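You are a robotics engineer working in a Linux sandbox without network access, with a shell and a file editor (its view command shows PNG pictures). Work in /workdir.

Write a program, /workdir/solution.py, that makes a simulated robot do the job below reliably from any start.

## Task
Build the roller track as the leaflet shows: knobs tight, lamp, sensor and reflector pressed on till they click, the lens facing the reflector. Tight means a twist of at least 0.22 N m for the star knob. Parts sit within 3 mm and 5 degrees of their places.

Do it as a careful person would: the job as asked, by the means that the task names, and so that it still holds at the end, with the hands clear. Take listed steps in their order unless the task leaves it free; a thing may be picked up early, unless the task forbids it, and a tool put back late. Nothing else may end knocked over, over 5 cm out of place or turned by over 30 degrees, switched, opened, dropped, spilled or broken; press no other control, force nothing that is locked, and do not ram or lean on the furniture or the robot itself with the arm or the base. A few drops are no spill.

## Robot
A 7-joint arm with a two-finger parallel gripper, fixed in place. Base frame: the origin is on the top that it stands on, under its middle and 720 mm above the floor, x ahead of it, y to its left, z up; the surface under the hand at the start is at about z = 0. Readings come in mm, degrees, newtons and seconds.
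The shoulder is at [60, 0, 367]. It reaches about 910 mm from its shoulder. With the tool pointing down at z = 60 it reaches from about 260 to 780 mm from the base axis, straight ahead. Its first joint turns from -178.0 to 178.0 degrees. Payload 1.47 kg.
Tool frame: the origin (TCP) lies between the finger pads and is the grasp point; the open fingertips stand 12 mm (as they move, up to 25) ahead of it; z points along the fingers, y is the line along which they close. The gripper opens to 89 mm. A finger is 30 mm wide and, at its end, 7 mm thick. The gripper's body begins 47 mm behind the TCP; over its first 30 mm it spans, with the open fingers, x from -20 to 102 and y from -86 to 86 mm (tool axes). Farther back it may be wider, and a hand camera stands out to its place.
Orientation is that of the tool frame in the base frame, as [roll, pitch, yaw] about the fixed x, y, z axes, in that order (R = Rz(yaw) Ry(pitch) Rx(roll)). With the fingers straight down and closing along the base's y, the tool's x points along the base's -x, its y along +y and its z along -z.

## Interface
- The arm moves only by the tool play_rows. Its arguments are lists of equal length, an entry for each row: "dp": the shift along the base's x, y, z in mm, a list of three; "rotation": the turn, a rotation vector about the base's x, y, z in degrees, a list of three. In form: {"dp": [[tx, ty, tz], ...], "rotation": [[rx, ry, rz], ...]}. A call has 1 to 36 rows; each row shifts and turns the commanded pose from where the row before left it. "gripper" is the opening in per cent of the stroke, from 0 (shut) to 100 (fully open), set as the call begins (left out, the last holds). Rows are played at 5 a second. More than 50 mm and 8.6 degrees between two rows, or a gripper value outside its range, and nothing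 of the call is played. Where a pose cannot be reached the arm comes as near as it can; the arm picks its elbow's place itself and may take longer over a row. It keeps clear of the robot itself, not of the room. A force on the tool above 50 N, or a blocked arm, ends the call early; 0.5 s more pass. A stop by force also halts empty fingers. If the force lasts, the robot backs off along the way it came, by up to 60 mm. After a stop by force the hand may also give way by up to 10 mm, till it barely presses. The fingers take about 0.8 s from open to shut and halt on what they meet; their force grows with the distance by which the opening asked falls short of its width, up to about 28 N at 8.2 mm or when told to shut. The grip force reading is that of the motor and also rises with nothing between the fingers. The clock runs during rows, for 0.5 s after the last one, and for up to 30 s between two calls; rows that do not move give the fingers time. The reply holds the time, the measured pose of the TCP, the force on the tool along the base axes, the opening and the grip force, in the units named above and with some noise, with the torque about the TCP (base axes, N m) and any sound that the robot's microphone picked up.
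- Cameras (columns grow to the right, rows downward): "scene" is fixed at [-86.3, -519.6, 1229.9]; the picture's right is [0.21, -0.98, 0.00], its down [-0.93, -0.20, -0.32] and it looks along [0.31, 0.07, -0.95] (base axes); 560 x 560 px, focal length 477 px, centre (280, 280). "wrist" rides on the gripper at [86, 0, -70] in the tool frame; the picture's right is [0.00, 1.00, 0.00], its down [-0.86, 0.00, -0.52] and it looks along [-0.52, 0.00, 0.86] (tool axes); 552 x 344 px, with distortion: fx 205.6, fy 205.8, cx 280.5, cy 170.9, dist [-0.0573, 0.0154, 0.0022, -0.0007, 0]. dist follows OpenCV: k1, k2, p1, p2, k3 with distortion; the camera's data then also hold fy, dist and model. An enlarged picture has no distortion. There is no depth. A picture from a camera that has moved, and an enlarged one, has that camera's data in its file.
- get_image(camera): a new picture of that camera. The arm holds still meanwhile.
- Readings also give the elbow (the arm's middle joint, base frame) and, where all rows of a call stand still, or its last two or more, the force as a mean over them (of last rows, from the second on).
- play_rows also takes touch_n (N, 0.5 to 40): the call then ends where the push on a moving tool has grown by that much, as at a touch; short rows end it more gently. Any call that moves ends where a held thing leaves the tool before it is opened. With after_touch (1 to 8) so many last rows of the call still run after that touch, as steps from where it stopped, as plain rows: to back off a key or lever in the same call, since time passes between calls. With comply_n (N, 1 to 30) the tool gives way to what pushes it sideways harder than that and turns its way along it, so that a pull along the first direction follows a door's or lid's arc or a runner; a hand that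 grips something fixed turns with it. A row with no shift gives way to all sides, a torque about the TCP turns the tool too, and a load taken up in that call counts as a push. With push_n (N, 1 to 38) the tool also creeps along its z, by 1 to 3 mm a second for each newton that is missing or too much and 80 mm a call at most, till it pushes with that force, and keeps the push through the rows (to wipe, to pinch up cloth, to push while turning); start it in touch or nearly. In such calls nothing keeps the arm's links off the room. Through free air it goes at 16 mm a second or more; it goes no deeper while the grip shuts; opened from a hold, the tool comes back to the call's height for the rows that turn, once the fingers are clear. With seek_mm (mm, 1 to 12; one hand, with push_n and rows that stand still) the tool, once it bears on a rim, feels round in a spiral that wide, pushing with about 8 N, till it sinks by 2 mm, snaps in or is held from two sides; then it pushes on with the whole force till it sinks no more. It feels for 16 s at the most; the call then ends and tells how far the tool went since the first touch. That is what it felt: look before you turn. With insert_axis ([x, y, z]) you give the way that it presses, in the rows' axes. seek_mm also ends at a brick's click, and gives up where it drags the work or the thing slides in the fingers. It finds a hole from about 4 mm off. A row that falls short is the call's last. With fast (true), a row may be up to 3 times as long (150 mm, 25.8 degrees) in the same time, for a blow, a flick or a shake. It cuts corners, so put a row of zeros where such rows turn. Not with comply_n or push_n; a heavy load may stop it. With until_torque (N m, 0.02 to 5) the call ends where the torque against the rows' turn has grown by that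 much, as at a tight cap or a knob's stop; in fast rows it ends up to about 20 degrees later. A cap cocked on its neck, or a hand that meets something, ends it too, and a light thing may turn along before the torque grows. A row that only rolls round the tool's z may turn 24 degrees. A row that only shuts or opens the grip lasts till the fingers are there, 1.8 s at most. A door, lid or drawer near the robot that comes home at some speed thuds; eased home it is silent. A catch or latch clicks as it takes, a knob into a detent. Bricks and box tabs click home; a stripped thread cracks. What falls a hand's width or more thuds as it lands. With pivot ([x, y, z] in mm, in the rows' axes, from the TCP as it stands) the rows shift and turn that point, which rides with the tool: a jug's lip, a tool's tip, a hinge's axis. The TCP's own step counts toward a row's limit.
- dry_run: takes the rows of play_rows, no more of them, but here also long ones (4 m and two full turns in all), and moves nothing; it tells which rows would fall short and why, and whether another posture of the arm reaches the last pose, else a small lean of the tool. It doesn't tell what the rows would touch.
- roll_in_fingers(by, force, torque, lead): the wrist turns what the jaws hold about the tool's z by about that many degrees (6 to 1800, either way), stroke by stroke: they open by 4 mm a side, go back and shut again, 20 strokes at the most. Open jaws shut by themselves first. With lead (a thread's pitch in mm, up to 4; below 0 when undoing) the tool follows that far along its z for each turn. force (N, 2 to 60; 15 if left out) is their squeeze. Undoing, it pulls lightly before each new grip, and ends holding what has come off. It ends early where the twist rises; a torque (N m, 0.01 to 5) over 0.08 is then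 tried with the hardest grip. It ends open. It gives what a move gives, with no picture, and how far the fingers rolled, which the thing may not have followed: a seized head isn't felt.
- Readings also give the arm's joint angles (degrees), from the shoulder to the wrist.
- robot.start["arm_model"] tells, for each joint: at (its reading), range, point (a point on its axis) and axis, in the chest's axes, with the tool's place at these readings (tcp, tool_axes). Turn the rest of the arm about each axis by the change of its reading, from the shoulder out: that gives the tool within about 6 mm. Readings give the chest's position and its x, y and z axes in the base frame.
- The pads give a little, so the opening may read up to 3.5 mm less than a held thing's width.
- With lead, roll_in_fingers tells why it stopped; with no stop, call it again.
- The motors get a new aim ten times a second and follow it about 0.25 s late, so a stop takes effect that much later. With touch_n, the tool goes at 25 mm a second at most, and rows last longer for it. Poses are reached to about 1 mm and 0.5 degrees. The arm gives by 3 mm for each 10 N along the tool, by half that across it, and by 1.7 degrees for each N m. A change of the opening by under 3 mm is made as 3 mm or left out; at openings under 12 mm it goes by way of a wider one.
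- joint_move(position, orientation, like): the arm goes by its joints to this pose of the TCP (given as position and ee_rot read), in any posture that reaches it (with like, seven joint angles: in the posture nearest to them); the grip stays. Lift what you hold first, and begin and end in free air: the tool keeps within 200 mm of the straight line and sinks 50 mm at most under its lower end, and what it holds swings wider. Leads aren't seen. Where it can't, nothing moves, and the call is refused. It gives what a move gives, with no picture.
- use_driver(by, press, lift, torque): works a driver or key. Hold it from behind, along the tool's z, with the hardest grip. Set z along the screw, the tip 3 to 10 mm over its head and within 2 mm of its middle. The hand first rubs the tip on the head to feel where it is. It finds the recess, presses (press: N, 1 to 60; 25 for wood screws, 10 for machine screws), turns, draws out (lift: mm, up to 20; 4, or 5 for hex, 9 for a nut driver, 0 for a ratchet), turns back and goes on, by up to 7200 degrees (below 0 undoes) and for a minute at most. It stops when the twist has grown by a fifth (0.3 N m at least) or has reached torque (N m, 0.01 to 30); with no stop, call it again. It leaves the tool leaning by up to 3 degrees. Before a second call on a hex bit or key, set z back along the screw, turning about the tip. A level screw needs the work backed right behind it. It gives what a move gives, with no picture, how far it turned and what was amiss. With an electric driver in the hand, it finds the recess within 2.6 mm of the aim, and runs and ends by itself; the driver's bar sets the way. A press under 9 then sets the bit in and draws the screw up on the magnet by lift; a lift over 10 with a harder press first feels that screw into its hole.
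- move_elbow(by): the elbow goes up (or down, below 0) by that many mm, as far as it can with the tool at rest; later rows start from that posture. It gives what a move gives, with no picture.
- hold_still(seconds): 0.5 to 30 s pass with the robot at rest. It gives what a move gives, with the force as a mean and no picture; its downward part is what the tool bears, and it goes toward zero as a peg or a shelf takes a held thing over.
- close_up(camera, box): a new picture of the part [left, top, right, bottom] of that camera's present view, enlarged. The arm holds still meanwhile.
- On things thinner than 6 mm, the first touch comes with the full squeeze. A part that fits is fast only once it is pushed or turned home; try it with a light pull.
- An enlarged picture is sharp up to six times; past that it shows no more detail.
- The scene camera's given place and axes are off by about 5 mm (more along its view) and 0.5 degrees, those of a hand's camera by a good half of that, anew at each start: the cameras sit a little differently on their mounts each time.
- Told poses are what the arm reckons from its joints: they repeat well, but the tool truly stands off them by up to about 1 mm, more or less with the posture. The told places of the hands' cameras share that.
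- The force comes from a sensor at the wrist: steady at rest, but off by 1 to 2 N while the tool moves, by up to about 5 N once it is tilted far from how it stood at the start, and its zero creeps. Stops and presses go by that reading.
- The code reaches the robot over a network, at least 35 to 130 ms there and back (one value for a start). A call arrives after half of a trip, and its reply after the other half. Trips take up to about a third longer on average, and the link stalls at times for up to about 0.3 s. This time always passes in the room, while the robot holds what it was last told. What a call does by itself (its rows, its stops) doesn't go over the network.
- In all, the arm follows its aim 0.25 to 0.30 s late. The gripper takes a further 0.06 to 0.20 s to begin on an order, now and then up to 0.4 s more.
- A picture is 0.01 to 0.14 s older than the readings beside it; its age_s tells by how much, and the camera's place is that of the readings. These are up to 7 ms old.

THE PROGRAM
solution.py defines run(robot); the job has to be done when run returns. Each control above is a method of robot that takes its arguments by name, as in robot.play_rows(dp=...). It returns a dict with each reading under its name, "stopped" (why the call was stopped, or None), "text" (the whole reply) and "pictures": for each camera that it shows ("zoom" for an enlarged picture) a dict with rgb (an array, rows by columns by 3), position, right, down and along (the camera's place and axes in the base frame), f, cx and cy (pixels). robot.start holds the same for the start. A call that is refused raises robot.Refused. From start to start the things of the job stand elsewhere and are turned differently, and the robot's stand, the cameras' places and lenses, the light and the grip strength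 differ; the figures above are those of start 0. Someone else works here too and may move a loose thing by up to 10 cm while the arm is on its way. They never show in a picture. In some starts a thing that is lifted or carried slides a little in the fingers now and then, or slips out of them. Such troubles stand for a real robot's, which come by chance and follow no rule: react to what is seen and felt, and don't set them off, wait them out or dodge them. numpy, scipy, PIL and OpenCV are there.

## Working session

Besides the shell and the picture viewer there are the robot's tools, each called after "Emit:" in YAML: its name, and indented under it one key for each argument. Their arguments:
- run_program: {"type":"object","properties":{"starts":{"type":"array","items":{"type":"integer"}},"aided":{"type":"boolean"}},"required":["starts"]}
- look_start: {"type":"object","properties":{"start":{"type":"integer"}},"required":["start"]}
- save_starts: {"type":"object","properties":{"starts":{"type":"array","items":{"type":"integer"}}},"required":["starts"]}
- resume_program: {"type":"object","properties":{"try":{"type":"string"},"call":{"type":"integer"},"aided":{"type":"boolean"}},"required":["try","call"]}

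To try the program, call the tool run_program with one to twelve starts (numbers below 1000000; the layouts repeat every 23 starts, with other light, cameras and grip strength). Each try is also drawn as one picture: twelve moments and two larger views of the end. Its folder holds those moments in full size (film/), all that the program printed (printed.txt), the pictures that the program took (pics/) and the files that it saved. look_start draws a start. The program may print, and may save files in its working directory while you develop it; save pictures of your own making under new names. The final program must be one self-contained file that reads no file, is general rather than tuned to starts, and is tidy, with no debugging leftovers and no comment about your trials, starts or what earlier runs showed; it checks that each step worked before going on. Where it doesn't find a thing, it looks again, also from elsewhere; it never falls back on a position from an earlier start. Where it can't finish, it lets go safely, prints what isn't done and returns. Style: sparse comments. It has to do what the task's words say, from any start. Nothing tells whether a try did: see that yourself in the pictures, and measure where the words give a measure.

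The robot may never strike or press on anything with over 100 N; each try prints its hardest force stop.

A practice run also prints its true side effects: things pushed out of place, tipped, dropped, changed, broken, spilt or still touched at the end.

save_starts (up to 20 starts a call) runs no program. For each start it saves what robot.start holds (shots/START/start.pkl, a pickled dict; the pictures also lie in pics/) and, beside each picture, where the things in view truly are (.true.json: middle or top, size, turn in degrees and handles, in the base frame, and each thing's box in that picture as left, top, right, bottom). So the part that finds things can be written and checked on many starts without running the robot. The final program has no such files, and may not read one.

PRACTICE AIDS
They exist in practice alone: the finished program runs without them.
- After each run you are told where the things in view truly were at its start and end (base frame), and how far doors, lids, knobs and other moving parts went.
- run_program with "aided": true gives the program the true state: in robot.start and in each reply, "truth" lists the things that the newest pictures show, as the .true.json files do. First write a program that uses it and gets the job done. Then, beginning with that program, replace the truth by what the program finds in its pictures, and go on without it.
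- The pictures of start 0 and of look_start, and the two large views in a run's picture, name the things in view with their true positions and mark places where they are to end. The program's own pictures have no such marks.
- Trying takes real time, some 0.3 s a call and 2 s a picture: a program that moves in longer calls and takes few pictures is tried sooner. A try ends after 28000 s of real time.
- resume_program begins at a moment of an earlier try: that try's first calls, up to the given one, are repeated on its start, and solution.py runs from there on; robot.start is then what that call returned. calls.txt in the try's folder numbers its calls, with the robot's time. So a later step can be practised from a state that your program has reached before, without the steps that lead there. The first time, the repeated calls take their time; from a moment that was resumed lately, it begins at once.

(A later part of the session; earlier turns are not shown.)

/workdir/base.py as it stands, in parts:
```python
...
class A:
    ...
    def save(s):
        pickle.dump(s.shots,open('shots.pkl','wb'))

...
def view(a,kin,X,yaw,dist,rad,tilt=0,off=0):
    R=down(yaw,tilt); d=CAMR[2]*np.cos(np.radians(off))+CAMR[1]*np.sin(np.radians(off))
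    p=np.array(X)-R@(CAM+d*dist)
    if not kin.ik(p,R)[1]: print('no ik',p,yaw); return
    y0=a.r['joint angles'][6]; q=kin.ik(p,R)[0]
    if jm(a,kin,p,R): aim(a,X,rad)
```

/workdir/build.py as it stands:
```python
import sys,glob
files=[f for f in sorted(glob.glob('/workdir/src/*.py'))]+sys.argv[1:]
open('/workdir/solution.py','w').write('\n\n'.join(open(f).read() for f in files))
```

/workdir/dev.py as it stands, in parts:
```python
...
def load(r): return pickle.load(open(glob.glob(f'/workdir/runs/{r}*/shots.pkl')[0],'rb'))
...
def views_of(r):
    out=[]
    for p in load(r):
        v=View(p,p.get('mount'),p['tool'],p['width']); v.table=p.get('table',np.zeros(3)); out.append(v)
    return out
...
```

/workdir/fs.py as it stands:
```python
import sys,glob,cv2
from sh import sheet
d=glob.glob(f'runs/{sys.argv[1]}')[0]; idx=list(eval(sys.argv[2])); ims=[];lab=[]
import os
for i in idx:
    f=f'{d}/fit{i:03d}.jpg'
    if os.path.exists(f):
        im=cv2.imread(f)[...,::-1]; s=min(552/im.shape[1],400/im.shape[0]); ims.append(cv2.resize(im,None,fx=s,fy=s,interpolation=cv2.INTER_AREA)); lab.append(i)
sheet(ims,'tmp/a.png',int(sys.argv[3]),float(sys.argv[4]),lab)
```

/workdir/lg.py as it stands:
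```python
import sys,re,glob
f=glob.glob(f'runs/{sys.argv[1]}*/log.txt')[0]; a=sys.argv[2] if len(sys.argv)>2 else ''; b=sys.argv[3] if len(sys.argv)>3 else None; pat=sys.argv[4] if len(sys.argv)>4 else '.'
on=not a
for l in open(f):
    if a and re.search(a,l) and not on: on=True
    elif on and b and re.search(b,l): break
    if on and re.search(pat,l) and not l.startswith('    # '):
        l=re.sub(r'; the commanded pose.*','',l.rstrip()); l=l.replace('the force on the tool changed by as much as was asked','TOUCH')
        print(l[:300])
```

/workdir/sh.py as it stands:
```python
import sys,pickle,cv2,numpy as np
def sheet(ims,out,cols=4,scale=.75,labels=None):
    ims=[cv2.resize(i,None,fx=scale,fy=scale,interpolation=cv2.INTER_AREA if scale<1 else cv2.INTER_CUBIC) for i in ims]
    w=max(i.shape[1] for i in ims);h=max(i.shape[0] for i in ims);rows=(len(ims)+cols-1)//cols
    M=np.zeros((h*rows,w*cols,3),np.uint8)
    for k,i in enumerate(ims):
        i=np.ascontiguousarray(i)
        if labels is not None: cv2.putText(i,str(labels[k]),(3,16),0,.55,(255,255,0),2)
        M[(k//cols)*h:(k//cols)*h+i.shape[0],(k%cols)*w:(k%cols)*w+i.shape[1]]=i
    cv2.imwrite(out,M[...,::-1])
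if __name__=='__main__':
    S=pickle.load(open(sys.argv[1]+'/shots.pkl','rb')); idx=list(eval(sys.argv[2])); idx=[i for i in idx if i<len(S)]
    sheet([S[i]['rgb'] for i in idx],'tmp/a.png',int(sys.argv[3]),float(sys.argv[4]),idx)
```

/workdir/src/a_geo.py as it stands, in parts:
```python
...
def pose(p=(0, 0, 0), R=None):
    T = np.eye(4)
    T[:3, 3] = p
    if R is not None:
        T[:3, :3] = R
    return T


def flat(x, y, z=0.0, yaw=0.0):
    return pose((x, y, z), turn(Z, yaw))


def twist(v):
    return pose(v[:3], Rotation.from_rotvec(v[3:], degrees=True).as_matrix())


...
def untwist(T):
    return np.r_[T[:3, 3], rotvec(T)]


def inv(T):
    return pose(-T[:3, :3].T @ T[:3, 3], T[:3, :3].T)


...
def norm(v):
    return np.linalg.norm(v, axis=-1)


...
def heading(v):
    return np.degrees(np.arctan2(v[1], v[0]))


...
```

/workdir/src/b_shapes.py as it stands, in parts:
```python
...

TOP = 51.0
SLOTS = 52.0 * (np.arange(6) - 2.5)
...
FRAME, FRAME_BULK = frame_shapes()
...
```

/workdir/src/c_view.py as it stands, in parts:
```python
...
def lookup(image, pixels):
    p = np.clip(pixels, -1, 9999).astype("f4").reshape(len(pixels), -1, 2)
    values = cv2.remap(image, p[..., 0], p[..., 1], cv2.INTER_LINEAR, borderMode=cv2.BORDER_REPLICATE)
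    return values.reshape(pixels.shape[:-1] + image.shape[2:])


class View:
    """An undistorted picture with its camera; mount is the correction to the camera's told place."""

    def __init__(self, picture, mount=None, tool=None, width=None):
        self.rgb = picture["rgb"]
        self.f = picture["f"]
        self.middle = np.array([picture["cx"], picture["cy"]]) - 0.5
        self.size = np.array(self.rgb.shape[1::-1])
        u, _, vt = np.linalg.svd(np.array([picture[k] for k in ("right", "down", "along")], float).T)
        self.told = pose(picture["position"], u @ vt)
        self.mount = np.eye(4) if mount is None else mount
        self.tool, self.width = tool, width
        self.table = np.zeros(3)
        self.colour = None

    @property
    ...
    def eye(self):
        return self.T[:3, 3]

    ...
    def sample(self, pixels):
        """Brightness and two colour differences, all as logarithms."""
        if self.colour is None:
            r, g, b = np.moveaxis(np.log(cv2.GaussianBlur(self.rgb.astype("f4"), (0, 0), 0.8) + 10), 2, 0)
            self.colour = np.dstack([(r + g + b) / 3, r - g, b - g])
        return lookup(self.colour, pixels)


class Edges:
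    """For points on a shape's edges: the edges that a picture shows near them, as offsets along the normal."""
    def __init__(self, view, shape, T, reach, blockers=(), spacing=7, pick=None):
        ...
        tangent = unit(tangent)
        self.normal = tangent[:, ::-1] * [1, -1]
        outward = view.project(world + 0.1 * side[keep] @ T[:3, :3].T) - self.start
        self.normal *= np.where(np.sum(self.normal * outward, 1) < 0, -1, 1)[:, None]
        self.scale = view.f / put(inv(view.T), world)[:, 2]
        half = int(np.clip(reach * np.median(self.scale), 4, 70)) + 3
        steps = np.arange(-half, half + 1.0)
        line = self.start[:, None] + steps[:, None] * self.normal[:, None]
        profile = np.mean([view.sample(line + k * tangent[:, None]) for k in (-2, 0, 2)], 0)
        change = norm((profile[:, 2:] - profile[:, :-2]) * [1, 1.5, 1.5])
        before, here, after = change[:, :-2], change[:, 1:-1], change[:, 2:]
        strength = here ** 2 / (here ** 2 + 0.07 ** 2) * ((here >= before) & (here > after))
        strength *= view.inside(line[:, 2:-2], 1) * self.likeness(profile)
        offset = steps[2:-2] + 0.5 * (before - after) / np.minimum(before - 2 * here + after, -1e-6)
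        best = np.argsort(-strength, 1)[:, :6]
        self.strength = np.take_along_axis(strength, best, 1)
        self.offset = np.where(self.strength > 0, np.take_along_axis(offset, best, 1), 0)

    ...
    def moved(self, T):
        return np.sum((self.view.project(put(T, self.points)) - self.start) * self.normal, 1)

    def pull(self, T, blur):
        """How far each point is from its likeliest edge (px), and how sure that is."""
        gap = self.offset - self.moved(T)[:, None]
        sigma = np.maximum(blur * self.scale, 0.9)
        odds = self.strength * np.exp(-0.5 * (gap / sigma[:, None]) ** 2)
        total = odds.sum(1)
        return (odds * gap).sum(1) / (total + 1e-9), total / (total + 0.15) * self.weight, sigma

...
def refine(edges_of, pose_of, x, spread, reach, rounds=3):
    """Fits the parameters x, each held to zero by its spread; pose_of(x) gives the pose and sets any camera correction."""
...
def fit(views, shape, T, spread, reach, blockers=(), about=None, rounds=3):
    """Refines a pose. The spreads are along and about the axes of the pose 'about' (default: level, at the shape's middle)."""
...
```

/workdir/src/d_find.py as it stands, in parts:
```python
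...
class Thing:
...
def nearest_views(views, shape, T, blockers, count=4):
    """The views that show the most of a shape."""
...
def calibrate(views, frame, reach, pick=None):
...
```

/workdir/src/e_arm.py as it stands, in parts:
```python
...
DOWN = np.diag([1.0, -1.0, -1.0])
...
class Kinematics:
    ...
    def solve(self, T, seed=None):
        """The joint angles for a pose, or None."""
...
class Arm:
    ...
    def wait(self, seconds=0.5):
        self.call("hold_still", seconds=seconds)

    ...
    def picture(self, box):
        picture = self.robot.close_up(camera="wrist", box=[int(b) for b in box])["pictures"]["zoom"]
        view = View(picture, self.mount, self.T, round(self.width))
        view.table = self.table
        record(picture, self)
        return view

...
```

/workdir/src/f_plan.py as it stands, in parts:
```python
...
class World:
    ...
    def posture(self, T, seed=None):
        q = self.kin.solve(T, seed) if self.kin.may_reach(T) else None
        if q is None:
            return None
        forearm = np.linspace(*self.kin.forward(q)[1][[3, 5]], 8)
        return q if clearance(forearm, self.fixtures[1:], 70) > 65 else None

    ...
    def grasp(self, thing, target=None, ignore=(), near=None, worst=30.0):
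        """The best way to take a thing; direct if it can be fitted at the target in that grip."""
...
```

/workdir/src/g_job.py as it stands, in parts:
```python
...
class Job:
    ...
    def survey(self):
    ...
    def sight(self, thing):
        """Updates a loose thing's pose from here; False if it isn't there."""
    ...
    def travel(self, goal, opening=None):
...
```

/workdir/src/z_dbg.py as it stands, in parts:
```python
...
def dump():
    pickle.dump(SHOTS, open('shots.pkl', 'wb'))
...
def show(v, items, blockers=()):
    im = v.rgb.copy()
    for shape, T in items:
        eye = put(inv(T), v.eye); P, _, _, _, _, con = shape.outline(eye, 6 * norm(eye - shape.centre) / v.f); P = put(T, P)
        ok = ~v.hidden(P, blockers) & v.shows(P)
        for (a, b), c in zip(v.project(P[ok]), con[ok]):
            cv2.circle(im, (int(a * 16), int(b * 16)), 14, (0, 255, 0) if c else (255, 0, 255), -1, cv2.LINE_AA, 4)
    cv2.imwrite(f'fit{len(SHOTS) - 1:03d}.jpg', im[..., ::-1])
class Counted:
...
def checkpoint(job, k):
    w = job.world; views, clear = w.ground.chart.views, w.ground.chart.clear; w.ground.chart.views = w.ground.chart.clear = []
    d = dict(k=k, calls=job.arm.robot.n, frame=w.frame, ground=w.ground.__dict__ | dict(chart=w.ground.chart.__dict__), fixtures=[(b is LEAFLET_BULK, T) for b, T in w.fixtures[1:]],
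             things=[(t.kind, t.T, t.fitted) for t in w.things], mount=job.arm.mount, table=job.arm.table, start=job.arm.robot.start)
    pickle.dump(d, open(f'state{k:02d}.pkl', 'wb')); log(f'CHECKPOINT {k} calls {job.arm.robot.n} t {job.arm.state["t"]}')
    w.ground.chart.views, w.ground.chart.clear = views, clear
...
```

View /workdir/tmp/a.png

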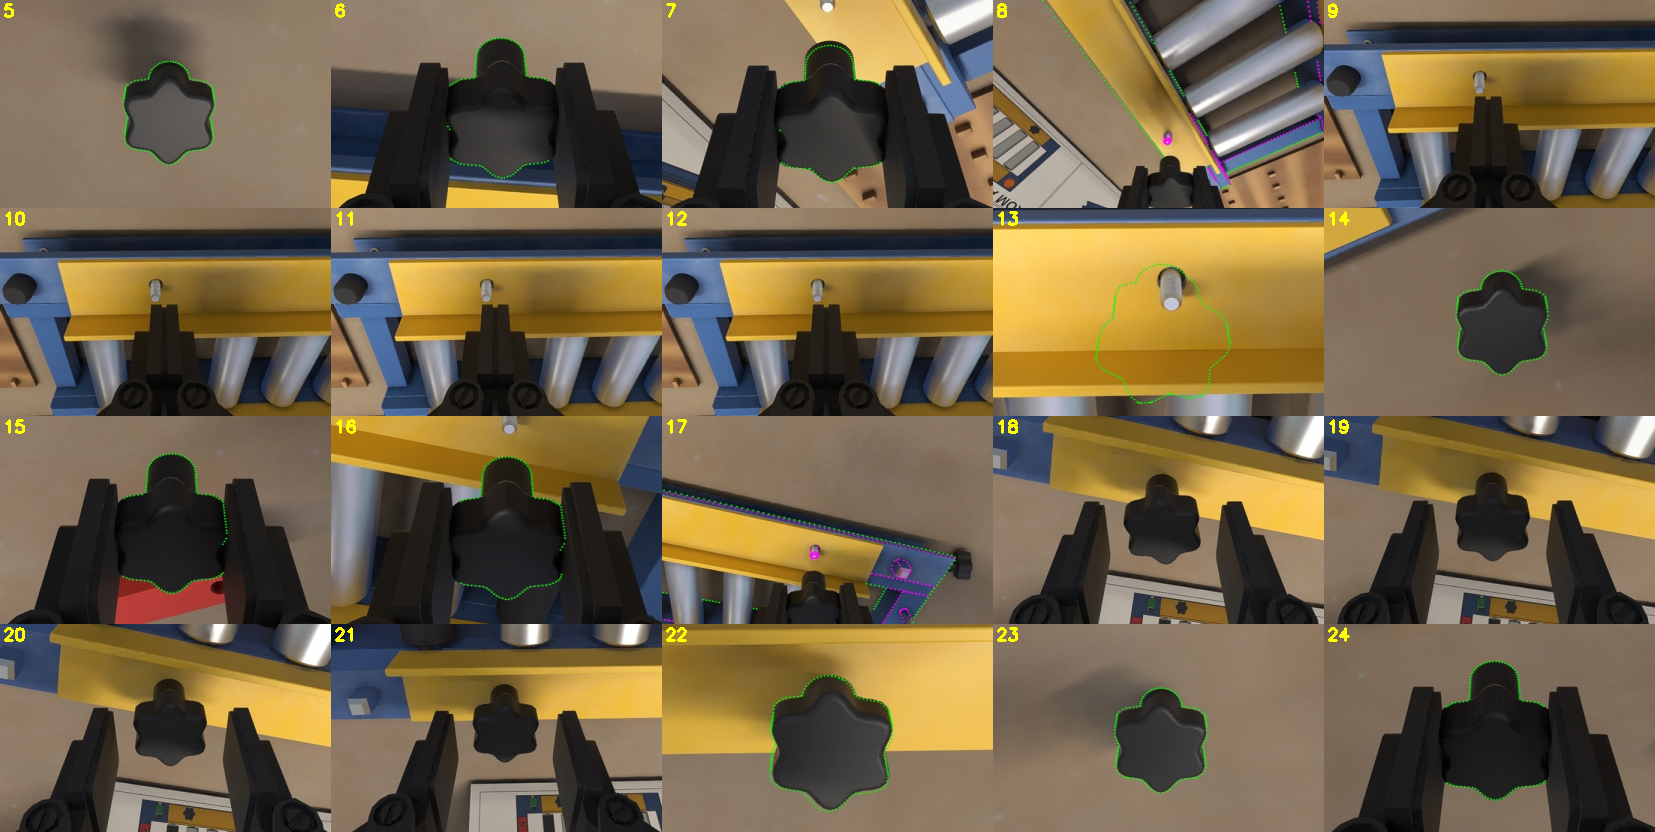

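```bash
cd /workdir && python3 - <<'E'
s=open('src/c_view.py').read()
s=s.replace('''        self.rgb = picture["rgb"]
''','''        self.rgb = picture["rgb"]
        self.smooth = cv2.GaussianBlur(self.rgb.astype("f4"), (0, 0), 0.8)
''')
s=s.replace('''        self.table = np.zeros(3)
        self.colour = None
''','''        self.table = np.zeros(3)
''')
s=s.replace('''        """Brightness and two colour differences, all as logarithms."""
        if self.colour is None:
            r, g, b = np.moveaxis(np.log(cv2.GaussianBlur(self.rgb.astype("f4"), (0, 0), 0.8) + 10), 2, 0)
            self.colour = np.dstack([(r + g + b) / 3, r - g, b - g])
        return lookup(self.colour, pixels)
''','''        return log_colour(lookup(self.smooth, pixels))
''')
s=s.replace('''class View:
''','''def log_colour(rgb):
    """Brightness and two colour differences, all as logarithms."""
    return np.log(rgb + 10) @ np.array([[1 / 3, 1, 0], [1 / 3, -1, -1], [1 / 3, 0, 1]], "f4")


class View:
''')
s=s.replace('''        profile = np.mean([view.sample(line + k * tangent[:, None]) for k in (-2, 0, 2)], 0)
        change = norm((profile[:, 2:] - profile[:, :-2]) * [1, 1.5, 1.5])
        before, here, after = change[:, :-2], change[:, 1:-1], change[:, 2:]
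        strength = here ** 2 / (here ** 2 + 0.07 ** 2) * ((here >= before) & (here > after))
''','''        rgb = np.mean([lookup(view.smooth, line + k * tangent[:, None]) for k in (-2, 0, 2)], 0)
        profile = log_colour(rgb)
        change = norm(rgb[:, 2:] - rgb[:, :-2])
        before, here, after = change[:, :-2], change[:, 1:-1], change[:, 2:]
        contrast = norm((profile[:, 3:-1] - profile[:, 1:-3]) * [1, 1.5, 1.5])
        strength = contrast ** 2 / (contrast ** 2 + 0.07 ** 2) * ((here >= before) & (here > after))
''')
open('src/c_view.py','w').write(s)
s=open('src/b_shapes.py').read()
s=s.replace("TOP = 51.0","TOP = 52.0")
open('src/b_shapes.py','w').write(s)
E
cat > t9.py <<'E'
from dev import *
import sys
log=lambda *a: print(*a)
import builtins
V8=views_of('008'); V9=views_of('009')
print(untwist(V8[30].mount), V8[0].f, V8[0].size, V8[30].f, V8[30].size)
d=pickle.load(open('runs/008_start7/state07.pkl','rb')); F=d['frame']; print(F[:3,3],heading(F[:3,0]))
m=V8[30].mount.copy()
S=V8[:20]
for v in S: v.mount=m; v.table=V8[30].table
S=nearest_views(S,FRAME,F,[],10)
import dev; dev.log=log
F2,q=calibrate(S,F,3); print(F2[:3,3],heading(F2[:3,0]),q)
E
OMP_NUM_THREADS=1 python3 t9.py; python3 lg.py 008 '' 'STEP 7' 'frame |calib'; cat t3.py
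```

```text
[-0.38 -3.63 -0.   -0.08 -0.07  0.1 ] 337.2 [552 347] 346.0 [552 347]
[ 284.03 -288.5     0.  ] -90.04397512429996
   calibrate [-0.04  0.01  0.04  0.18 -4.11 -0.94 -0.2  -0.11  0.06] 0.81
[ 284.04 -288.46    0.  ] -90.00151953725474 0.8073920389914384
   calibrate [13.11 -0.7   0.03 -0.04 -1.54  0.19  0.25 -0.14  0.  ] 0.86
   calibrate [ 0.88  0.12 -0.09 -0.39 -3.64 -0.01 -0.08 -0.07  0.1 ] 0.83
   calibrate [-0.   -0.    0.   -0.38 -3.63 -0.   -0.08 -0.07  0.1 ] 0.83
  frame [0.4 0.1 0.  0.  0.  0.2] quality 0.67 amount 509
  frame [0.8 0.  0.  0.  0.  0.2] quality 0.71 amount 582
  frame [0.6 0.1 0.  0.  0.  0. ] quality 0.70 amount 466
  frame [0.6 0.6 0.  0.  0.  0.1] quality 0.66 amount 552
  frame [0.8 0.7 0.  0.  0.  0.1] quality 0.74 amount 477
  frame [0.4 0.6 0.  0.  0.  0. ] quality 0.81 amount 494
  frame [-0.  -0.5  0.   0.   0.   0.4] quality 0.31 amount 65
from dev import *
import dev,sys,time,pickle
verbose='-v' in sys.argv
dev.log=(print if verbose else (lambda *a:None))
def survey(k,run='007'):
    S=pickle.load(open(f'runs/{run}_start{k}/shots.pkl','rb'))[:20]; mount=np.eye(4); V=[View(p,mount,p['tool'],p['width']) for p in S]
    t0=time.time(); c=np.array(frame_of(k)[:2])+20
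    tab=table_colour(V,c)
    for v in V: v.table=tab
    F=find_frame(V,c); t1=time.time()
    G=Ground(V,F); fx=find_fixtures(G,F); t2=time.time()
    bl=[(FRAME_BULK,F),(STAND,np.eye(4))]+[f for f in fx]
    ch=Chart(V,put(F,(40,0,0)),640,3,[b for b in bl if b[0] in (STAND,LEAFLET_BULK)])
    things=[]
    for kind,spec in KINDS.items(): things+=find_parts(ch,G,kind,spec.count,bl+[(t.bulk,t.T) for t in things])
    G.explain(bl+[(t.bulk,t.T) for t in things]); im=np.dstack([np.clip(G.clutter*3,0,255),G.bare*120,G.top*120]).astype('u1'); cv2.imwrite(f'tmp/g{k}.png',im[::-1,:,::-1])
    t3=time.time()
    print(k,'frame',F[:2,3]-frame_of(k)[:2],round(wrap(heading(F[:3,0])-frame_of(k)[2]),2),'mount',untwist(mount),'fix',[(np.round((inv(F)@T)[:2,3]).tolist(),round(heading((inv(F)@T)[:3,0]))) for b,T in fx],f'time {t1-t0:.1f} {t2-t1:.1f} {t3-t2:.1f}')
    out=[]
    for n,x,y,z,yaw in TRUTH[k%23]:
        c=[t for t in things if t.kind==n]
        t=min(c,key=lambda t:norm(t.centre-[x,y,z])) if c else None
        if t is None or norm(t.centre-[x,y,z])>15: out.append(f'MISS {n} {x} {y}'); continue
        per={'steel roller':180,'brake roller':180,'end stop':180,'star knob':60,'signal lamp':1e-3}.get(n,360)
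        d=t.centre-[x,y,z]; off=90 if per==180 else 180 if n=='reflector' else 0
        out.append(f'{n.split()[-1][:3]} {norm(d[:2]):.1f}/{wrap(heading(t.T[:3,0])-yaw-off,per):.0f}/{t.score:.2f}')
    print('   ',' | '.join(out))
    return V,F,fx,things
if __name__=='__main__':
    for k in eval(sys.argv[1]): survey(k)
```

```bash
cd /workdir && cat > exp3.py <<'E'
def run(robot):
    job = Job(Counted(robot)); job.survey(); arm, w = job.arm, job.world
    checkpoint(job, 0)
    for u in (0, 110, -100):
        for yaw in (0, 90, 180, 270):
            T = w.frame @ flat(u, 0, 150, yaw) @ pose(R=DOWN)
            if w.posture(T) is None: continue
            job.travel(T, 89); arm.wait()
            v = arm.picture((106, 0, 446, 212)); show(v, [(FRAME, w.frame)])
    for t in w.things:
        g = w.grasp(t)
        if g and t.kind not in ('steel roller',) or t is w.things[3]:
            try:
                job.travel(g.above, 60); job.sight(t)
            except Trouble as e: log(e)
    dump()
E
python3 build.py exp3.py
```

```text
(no output)
```

Emit:
run_program:
  starts: [7,8,9,10]

```text
start 7: the program ran to its end; ended at 195 s after 124 calls; force stops 0; side effects: none; picture: runs/010_start7/film.png
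truly, at the start (base frame, mm): steel roller middle [245.0, 95.0, 21.0], turned -90.0 degrees; steel roller middle [245.0, 33.0, 21.0], turned -90.0 degrees; steel roller middle [245.0, -29.0, 21.0], turned -90.0 degrees; steel roller middle [401.0, 95.0, 21.0], turned -90.0 degrees; steel roller middle [401.0, 33.0, 21.0], turned -90.0 degrees; brake roller middle [401.0, -29.0, 21.0], turned -90.0 degrees; guide rail middle [440.0, -229.0, 11.0], turned -84.0 degrees; guide rail middle [449.0, -622.0, 11.0], turned -88.0 degrees; end stop middle [283.0, -388.0, 23.0], turned 52.0 degrees; star knob middle [90.0, -289.0, 18.0], turned 6.0 degrees; star knob middle [139.0, -720.0, 18.0], turned 147.0 degrees; star knob middle [215.0, -607.0, 18.0], turned 34.0 degrees; star knob middle [129.0, -445.0, 18.0], turned 37.0 degrees; light sensor middle [121.0, -774.0, 25.0], turned 66.0 degrees; reflector middle [134.0, -579.0, 27.0], turned -62.0 degrees; signal lamp middle [594.0, -513.0, 26.0], turned 135.0 degrees
truly, at the end (base frame, mm): steel roller middle [245.0, 95.0, 21.0], turned -90.0 degrees; steel roller middle [245.0, 33.0, 21.0], turned -90.0 degrees; steel roller middle [245.0, -29.0, 21.0], turned -90.0 degrees; steel roller middle [401.0, 95.0, 21.0], turned -90.0 degrees; steel roller middle [401.0, 33.0, 21.0], turned -90.0 degrees; brake roller middle [401.0, -29.0, 21.0], turned -90.0 degrees; guide rail middle [440.0, -229.0, 11.0], turned -84.0 degrees; guide rail middle [449.0, -622.0, 11.0], turned -88.0 degrees; end stop middle [283.0, -388.0, 23.0], turned 52.0 degrees; star knob middle [90.0, -289.0, 18.0], turned 6.0 degrees; star knob middle [139.0, -720.0, 18.0], turned 147.0 degrees; star knob middle [215.0, -607.0, 18.0], turned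 34.0 degrees; star knob middle [129.0, -445.0, 18.0], turned 37.0 degrees; light sensor middle [121.0, -774.0, 25.0], turned 66.0 degrees; reflector middle [134.0, -579.0, 27.0], turned -62.0 degrees; signal lamp middle [594.0, -513.0, 26.0], turned 135.0 degrees

start 8: the program ran to its end; ended at 197 s after 125 calls; force stops 0; side effects: none; picture: runs/010_start8/film.png
truly, at the start (base frame, mm): steel roller middle [245.0, 95.0, 21.0], turned -90.0 degrees; steel roller middle [570.0, 132.0, 15.0], turned -42.0 degrees; steel roller middle [245.0, -29.0, 21.0], turned -90.0 degrees; steel roller middle [401.0, 95.0, 21.0], turned -90.0 degrees; steel roller middle [401.0, 33.0, 21.0], turned -90.0 degrees; brake roller middle [401.0, -29.0, 21.0], turned -90.0 degrees; guide rail middle [439.0, -311.0, 11.0], turned 86.0 degrees; guide rail middle [507.0, -633.0, 11.0], turned -114.0 degrees; end stop middle [283.0, -637.0, 23.0], turned 29.0 degrees; star knob middle [190.0, -773.0, 18.0], turned 175.0 degrees; star knob middle [116.0, -472.0, 18.0], turned -134.0 degrees; star knob middle [109.0, -573.0, 18.0], turned 106.0 degrees; star knob middle [264.0, -356.0, 18.0], turned -5.0 degrees; light sensor middle [196.0, -603.0, 25.0], turned 168.0 degrees; reflector middle [324.0, -421.0, 27.0], turned -7.0 degrees; signal lamp middle [356.0, -562.0, 26.0], turned 12.0 degrees
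truly, at the end (base frame, mm): steel roller middle [570.0, 132.0, 15.0], turned -42.0 degrees; steel roller middle [245.0, -29.0, 21.0], turned -90.0 degrees; steel roller middle [401.0, 33.0, 21.0], turned -90.0 degrees; brake roller middle [401.0, -29.0, 21.0], turned -90.0 degrees; guide rail middle [439.0, -311.0, 11.0], turned 86.0 degrees; guide rail middle [507.0, -633.0, 11.0], turned -114.0 degrees; end stop middle [283.0, -637.0, 23.0], turned 29.0 degrees; star knob middle [190.0, -773.0, 18.0], turned 175.0 degrees; star knob middle [116.0, -472.0, 18.0], turned -134.0 degrees; star knob middle [109.0, -573.0, 18.0], turned 106.0 degrees; star knob middle [264.0, -356.0, 18.0], turned -5.0 degrees; light sensor middle [196.0, -603.0, 25.0], turned 168.0 degrees; reflector middle [324.0, -421.0, 27.0], turned -7.0 degrees; signal lamp middle [356.0, -562.0, 26.0], turned 12.0 degrees; leaflet middle [599.0, -214.0, 133.0], turned -89.0 degrees

start 9: the program ran to its end; ended at 199 s after 125 calls; force stops 0; side effects: none; picture: runs/010_start9/film.png
truly, at the start (base frame, mm): steel roller middle [245.0, 95.0, 21.0], turned -90.0 degrees; steel roller middle [133.0, -216.0, 15.0], turned 20.0 degrees; steel roller middle [230.0, -63.0, 21.0], turned -50.0 degrees; steel roller middle [431.0, 171.0, 15.0], turned 72.0 degrees; steel roller middle [401.0, 33.0, 21.0], turned -90.0 degrees; brake roller middle [418.0, -76.0, 15.0], turned -90.0 degrees; guide rail middle [447.0, -271.0, 11.0], turned -94.0 degrees; guide rail middle [534.0, -645.0, 11.0], turned 139.0 degrees; end stop middle [271.0, -656.0, 23.0], turned -155.0 degrees; star knob middle [294.0, -760.0, 18.0], turned 113.0 degrees; star knob middle [105.0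, -452.0, 18.0], turned 145.0 degrees; star knob middle [274.0, -414.0, 18.0], turned -32.0 degrees; star knob middle [63.0, -697.0, 18.0], turned 129.0 degrees; light sensor middle [177.0, -610.0, 25.0], turned -29.0 degrees; reflector middle [164.0, -560.0, 27.0], turned 173.0 degrees; signal lamp middle [359.0, -749.0, 26.0], turned 132.0 degrees
truly, at the end (base frame, mm): steel roller middle [133.0, -216.0, 15.0], turned 20.0 degrees; steel roller middle [431.0, 171.0, 15.0], turned 72.0 degrees; steel roller middle [401.0, 33.0, 21.0], turned -90.0 degrees; brake roller middle [418.0, -76.0, 15.0], turned -90.0 degrees; guide rail middle [447.0, -271.0, 11.0], turned -94.0 degrees; guide rail middle [534.0, -645.0, 11.0], turned 139.0 degrees; end stop middle [271.0, -656.0, 23.0], turned -155.0 degrees; star knob middle [294.0, -760.0, 18.0], turned 113.0 degrees; star knob middle [105.0, -452.0, 18.0], turned 145.0 degrees; star knob middle [63.0, -697.0, 18.0], turned 129.0 degrees; light sensor middle [177.0, -610.0, 25.0], turned -29.0 degrees; reflector middle [164.0, -560.0, 27.0], turned 173.0 degrees; signal lamp middle [359.0, -749.0, 26.0], turned 132.0 degrees

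start 10: the program ran to its end; ended at 190 s after 123 calls; force stops 0; side effects: none; picture: runs/010_start10/film.png
truly, at the start (base frame, mm): steel roller middle [216.0, -188.0, 15.0], turned -147.0 degrees; steel roller middle [185.0, 91.0, 21.0], turned -45.0 degrees; steel roller middle [229.0, 47.0, 21.0], turned -45.0 degrees; steel roller middle [305.0, 358.0, 15.0], turned 72.0 degrees; steel roller middle [295.0, 201.0, 21.0], turned -45.0 degrees; brake roller middle [339.0, 157.0, 21.0], turned -45.0 degrees; guide rail middle [487.0, 49.0, 11.0], turned -51.0 degrees; guide rail middle [797.0, -197.0, 11.0], turned -40.0 degrees; end stop middle [552.0, -565.0, 23.0], turned 92.0 degrees; star knob middle [587.0, -489.0, 18.0], turned 146.0 degrees; star knob middle [336.0, -224.0, 18.0], turned -98.0 degrees; star knob middle [704.0, -497.0, 18.0], turned -113.0 degrees; star knob middle [707.0, -254.0, 18.0], turned 160.0 degrees; light sensor middle [707.0, -355.0, 25.0], turned 173.0 degrees; reflector middle [486.0, -356.0, 27.0], turned 178.0 degrees; signal lamp middle [449.0, -126.0, 26.0], turned 0.0 degrees
truly, at the end (base frame, mm): steel roller middle [216.0, -188.0, 15.0], turned -147.0 degrees; steel roller middle [229.0, 47.0, 21.0], turned -45.0 degrees; steel roller middle [305.0, 358.0, 15.0], turned 72.0 degrees; steel roller middle [295.0, 201.0, 21.0], turned -45.0 degrees; brake roller middle [339.0, 157.0, 21.0], turned -45.0 degrees; guide rail middle [487.0, 49.0, 11.0], turned -51.0 degrees; guide rail middle [797.0, -197.0, 11.0], turned -40.0 degrees; end stop middle [552.0, -565.0, 23.0], turned 92.0 degrees; star knob middle [587.0, -489.0, 18.0], turned 146.0 degrees; star knob middle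 [336.0, -224.0, 18.0], turned -98.0 degrees; star knob middle [704.0, -497.0, 18.0], turned -113.0 degrees; star knob middle [707.0, -254.0, 18.0], turned 160.0 degrees; light sensor middle [707.0, -355.0, 25.0], turned 173.0 degrees; reflector middle [486.0, -356.0, 27.0], turned 178.0 degrees; leaflet middle [601.0, 163.0, 133.0], turned -46.0 degrees
```

```bash
cd /workdir && cat > t10.py <<'E'
from dev import *
import dev,sys
dev.log=lambda *a: None
def setup(k):
    V=views_of(f'010_start{k}'); d=pickle.load(open(f'runs/010_start{k}/state00.pkl','rb'))
    m=d['mount'].copy()
    for v in V: v.mount=m; v.table=d['table']
    n=sum(1 for v in V[20:] if abs(v.tool[2,3]-150)<2 and v.width==89)
    return V[:20],V[20:20+n],V[20+n:],d['frame'],[Thing(a,b) for a,b,_ in d['things']]
def ba(views,F,bl,zs=0,reach=4):
    def pose_of(x):
        views[0].mount[:]=twist(x[4:]); return F@flat(*x[:4])
    x,q,_=refine(lambda T,w:[Edges(v,FRAME,T,w,bl,spacing=8) for v in views],pose_of,np.r_[0,0,0,0,untwist(views[0].mount)],[9,9,zs,2,3,3,3,.4,.4,.4],reach)
    return pose_of(x),x,q
def edge_table(sets_T,minlen=30):
    rows={}
    for e,T in sets_T:
        gap,sure,sig=e.pull(T,0.5)
        J=np.stack([e.moved(T@pose(0.01*a))-e.moved(T) for a in np.eye(3)],1)/0.01
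        for p,j,g,s in zip(e.points,J,gap,sure):
            ax=np.argmin(np.abs(j)); yield p,j,g,s
if __name__=='__main__':
  allrows=[]
  for k in (7,8,9,10):
    S,C,P,F,things=setup(k); bl=[(t.shape,t.T) for t in things]
    print(k,'survey',F[:2,3],untwist(S[0].mount),len(C))
    F1,x,q=ba(C,F,bl); print('  close ',F1[:3,3],round(heading(F1[:3,0]),2),x[4:],round(q,2))
    F2,x,q=ba(C,F,bl,3); print('  close z',F2[:3,3],round(heading(F1[:3,0]),2),x[4:],round(q,2))
    F1,x,q=ba(C+nearest_views(S,FRAME,F,[],10),F,bl); print('  all   ',F1[:3,3],round(heading(F1[:3,0]),2),x[4:],round(q,2))
    F1,x,q=ba(C,F,bl)
    out=[]
    for v in C:
        T,q,a=fit([v],FRAME,F1,[3,3,3,.5,.5,.5],3,bl,about=pose(v.tool[:3,3]*[1,1,0]+[0,0,TOP],v.tool[:3,:3]))
        A=pose(v.tool[:3,3]*[1,1,0]+[0,0,TOP],v.tool[:3,:3]); out.append(untwist(inv(A)@T@inv(F1)@A))
        e=Edges(v,FRAME,T,2,bl,spacing=5)
        gap,sure,sig=e.pull(T,0.6); J=np.stack([e.moved(T@pose(0.01*a))-e.moved(T) for a in np.eye(3)],1)/0.01
        allrows.append(np.c_[e.points,J,gap,sure])
    print('  per view sd',np.std(out,0))
  np.save('tmp/rows.npy',np.vstack(allrows))
E
OMP_NUM_THREADS=1 python3 t10.py; cat > t11.py <<'E'
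import numpy as np
np.set_printoptions(precision=2,suppress=True,linewidth=170)
R=np.load('tmp/rows.npy'); P=R[:,:3].round(1)
for ax in (0,1):
    o=[k for k in range(3) if k!=ax]
    sel=np.abs(R[:,3+ax])<0.02*np.linalg.norm(R[:,3:6],axis=1)+1e-3
    key=P[:,o].copy()
    if ax==0: key[:,0]=np.abs(key[:,0])
    for u in np.unique(key[sel],axis=0):
        m=sel&np.all(key==u,1)
        if m.sum()<120: continue
        J=R[m][:,[3+o[0],3+o[1]]].copy()
        if ax==0: J[:,0]*=np.sign(P[m,1])
        w=R[m,7]; H=(J.T*w)@J+np.eye(2)*20; d=np.linalg.solve(H,(J.T*w)@R[m,6])
        print('along','xy'[ax],u,'n',m.sum(),'sure',round(w.mean(),2),'d',d,'sd',np.sqrt(np.diag(np.linalg.inv(H)))*3)
E
python3 t11.py
```

```text
7 survey [ 284.13 -288.46] [ 0.28 -4.28 -1.3  -0.2  -0.11  0.09] 12
  close  [ 283.58 -289.22    0.  ] -89.95 [-0.18 -1.51 -1.57  0.13 -0.07  0.06] 0.77
  close z [ 283.58 -289.24    6.02] -89.95 [-0.2   1.62 -6.72  0.14 -0.06  0.05] 0.77
  all    [ 283.61 -289.13    0.  ] -89.94 [-0.15 -1.55 -1.55  0.13 -0.07  0.04] 0.76
  per view sd [0.16 0.11 0.37 0.2  0.22 0.04]
8 survey [ 283.35 -289.5 ] [ 1.22 -3.09 -0.9  -0.16  0.15 -0.33] 12
  close  [ 283.09 -289.34    0.  ] -89.91 [ 0.97 -1.31 -1.53  0.06  0.22 -0.38] 0.77
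  close z [ 283.09 -289.34   -4.73] -89.91 [ 0.98 -3.77  2.52  0.06  0.22 -0.38] 0.77
  all    [ 283.1  -289.35    0.  ] -89.91 [ 1.06 -1.46 -1.49  0.02  0.19 -0.39] 0.78
  per view sd [0.2  0.18 0.26 0.14 0.21 0.04]
9 survey [ 282.82 -290.09] [ 2.46 -0.01 -3.2  -0.14 -0.29  0.44] 12
  close  [ 282.82 -290.25    0.  ] -90.1 [ 2.85  1.24 -3.98  0.02 -0.36  0.39] 0.71
  close z [ 282.82 -290.24    1.1 ] -90.1 [ 2.84  1.81 -4.92  0.02 -0.36  0.39] 0.71
  all    [ 282.81 -290.23    0.  ] -90.1 [ 2.66  1.02 -3.94 -0.04 -0.31  0.4 ] 0.72
  per view sd [0.18 0.16 0.2  0.14 0.22 0.03]
10 survey [ 439.38 -109.97] [-4.09 -0.98  2.   -0.14 -0.25  0.27] 12
  close  [ 439.59 -110.71    0.  ] -44.91 [-4.2   1.52  1.93  0.19 -0.23  0.23] 0.79
  close z [ 439.6  -110.71    2.85] -44.91 [-4.19  3.   -0.51  0.19 -0.23  0.23] 0.79
  all    [ 439.57 -110.65    0.  ] -44.9 [-4.17  1.34  1.93  0.13 -0.24  0.23] 0.79
  per view sd [0.22 0.12 0.31 0.14 0.25 0.02]
along x [58.  1.] n 5307 sure 0.71 d [ 0.18 -0.4 ] sd [0.08 0.21]
along x [58. 33.] n 138 sure 0.48 d [0.1  0.31] sd [0.32 0.55]
along x [58. 42.] n 9186 sure 0.5 d [ 0.   -0.31] sd [0.05 0.11]
along x [58. 52.] n 4833 sure 0.93 d [0.04 0.13] sd [0.03 0.07]
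along x [70.3 42. ] n 539 sure 0.34 d [ 0.94 -1.47] sd [0.26 0.5 ]
along x [70.3 48. ] n 633 sure 0.19 d [ 0.18 -0.48] sd [0.28 0.54]
along x [70.3 52. ] n 8018 sure 0.94 d [0.06 0.09] sd [0.02 0.06]
along x [104.  52.] n 3946 sure 1.1 d [-0.23 -0.1 ] sd [0.03 0.08]
along y [-190.   52.] n 197 sure 1.08 d [ 0.07 -0.45] sd [0.11 0.31]
along y [-187.   33.] n 491 sure 0.51 d [-0.87 -0.81] sd [0.22 0.36]
along y [-167.   13.] n 665 sure 0.46 d [-0.34  0.43] sd [0.35 0.46]
along y [-167.   33.] n 721 sure 0.42 d [-0.11 -0.03] sd [0.2  0.27]
along y [-137.7   52. ] n 132 sure 0.88 d [-0.03 -0.24] sd [0.18 0.34]
along y [-134.7   42. ] n 141 sure 0.56 d [ 0.15 -0.2 ] sd [0.29 0.48]
along y [-134.7   48. ] n 160 sure 0.8 d [-0.15  0.6 ] sd [0.18 0.33]
along y [-125.3   48. ] n 166 sure 0.83 d [0.11 0.59] sd [0.18 0.32]
along y [-122.3   52. ] n 152 sure 0.84 d [-0.13  0.31] sd [0.18 0.32]
along y [-85.7  52. ] n 186 sure 0.9 d [0.05 0.15] sd [0.13 0.32]
along y [-82.7  48. ] n 218 sure 0.79 d [-0.07  0.76] sd [0.13 0.33]
along y [-73.3  48. ] n 198 sure 0.84 d [0.08 0.45] sd [0.13 0.35]
along y [-70.3  52. ] n 211 sure 0.75 d [0.03 0.03] sd [0.13 0.32]
along y [-33.7  52. ] n 230 sure 0.77 d [0.06 0.3 ] sd [0.13 0.31]
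along y [-30.7  42. ] n 173 sure 0.54 d [-0.12 -0.5 ] sd [0.21 0.44]
along y [-30.7  48. ] n 241 sure 0.73 d [-0.02  0.7 ] sd [0.13 0.31]
along y [-21.3  48. ] n 219 sure 0.74 d [0.21 0.82] sd [0.13 0.34]
along y [-18.3  52. ] n 240 sure 0.77 d [-0.02  0.58] sd [0.12 0.27]
along y [18.3 52. ] n 233 sure 0.77 d [-0.01  0.52] sd [0.11 0.3 ]
along y [21.3 48. ] n 246 sure 0.71 d [-0.08  0.92] sd [0.12 0.31]
along y [30.7 42. ] n 175 sure 0.66 d [ 0.14 -0.49] sd [0.19 0.4 ]
along y [30.7 48. ] n 253 sure 0.7 d [0.06 0.66] sd [0.12 0.32]
along y [33.7 52. ] n 237 sure 0.74 d [-0.03  0.12] sd [0.12 0.28]
along y [70.3 52. ] n 212 sure 0.76 d [-0.04  0.53] sd [0.13 0.32]
along y [73.3 48. ] n 201 sure 0.77 d [0.04 0.6 ] sd [0.13 0.37]
along y [82.7 42. ] n 128 sure 0.63 d [-0.13 -0.38] sd [0.26 0.48]
along y [82.7 48. ] n 222 sure 0.71 d [0.13 0.94] sd [0.13 0.36]
along y [85.7 52. ] n 198 sure 0.75 d [-0.08  0.16] sd [0.13 0.34]
along y [122.3  52. ] n 158 sure 0.74 d [0.01 0.98] sd [0.17 0.33]
along y [125.3  48. ] n 161 sure 0.73 d [-0.07  0.99] sd [0.18 0.35]
along y [134.7  42. ] n 139 sure 0.59 d [ 0.23 -0.77] sd [0.29 0.47]
along y [134.7  48. ] n 160 sure 0.65 d [0.08 0.87] sd [0.19 0.36]
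along y [137.7  52. ] n 139 sure 0.68 d [-0.19  0.13] sd [0.19 0.37]
along y [186.  24.] n 547 sure 0.32 d [-0.89 -0.62] sd [0.28 0.52]
along y [186.  52.] n 403 sure 0.96 d [-0.24  0.43] sd [0.09 0.25]
along y [214.  52.] n 514 sure 1.08 d [0.41 0.05] sd [0.08 0.21]
```

```bash
cd /workdir && python3 fs.py 010_start9 '[20,21,24,25,28,29]' 3 1.0
```

```text
(no output)
```

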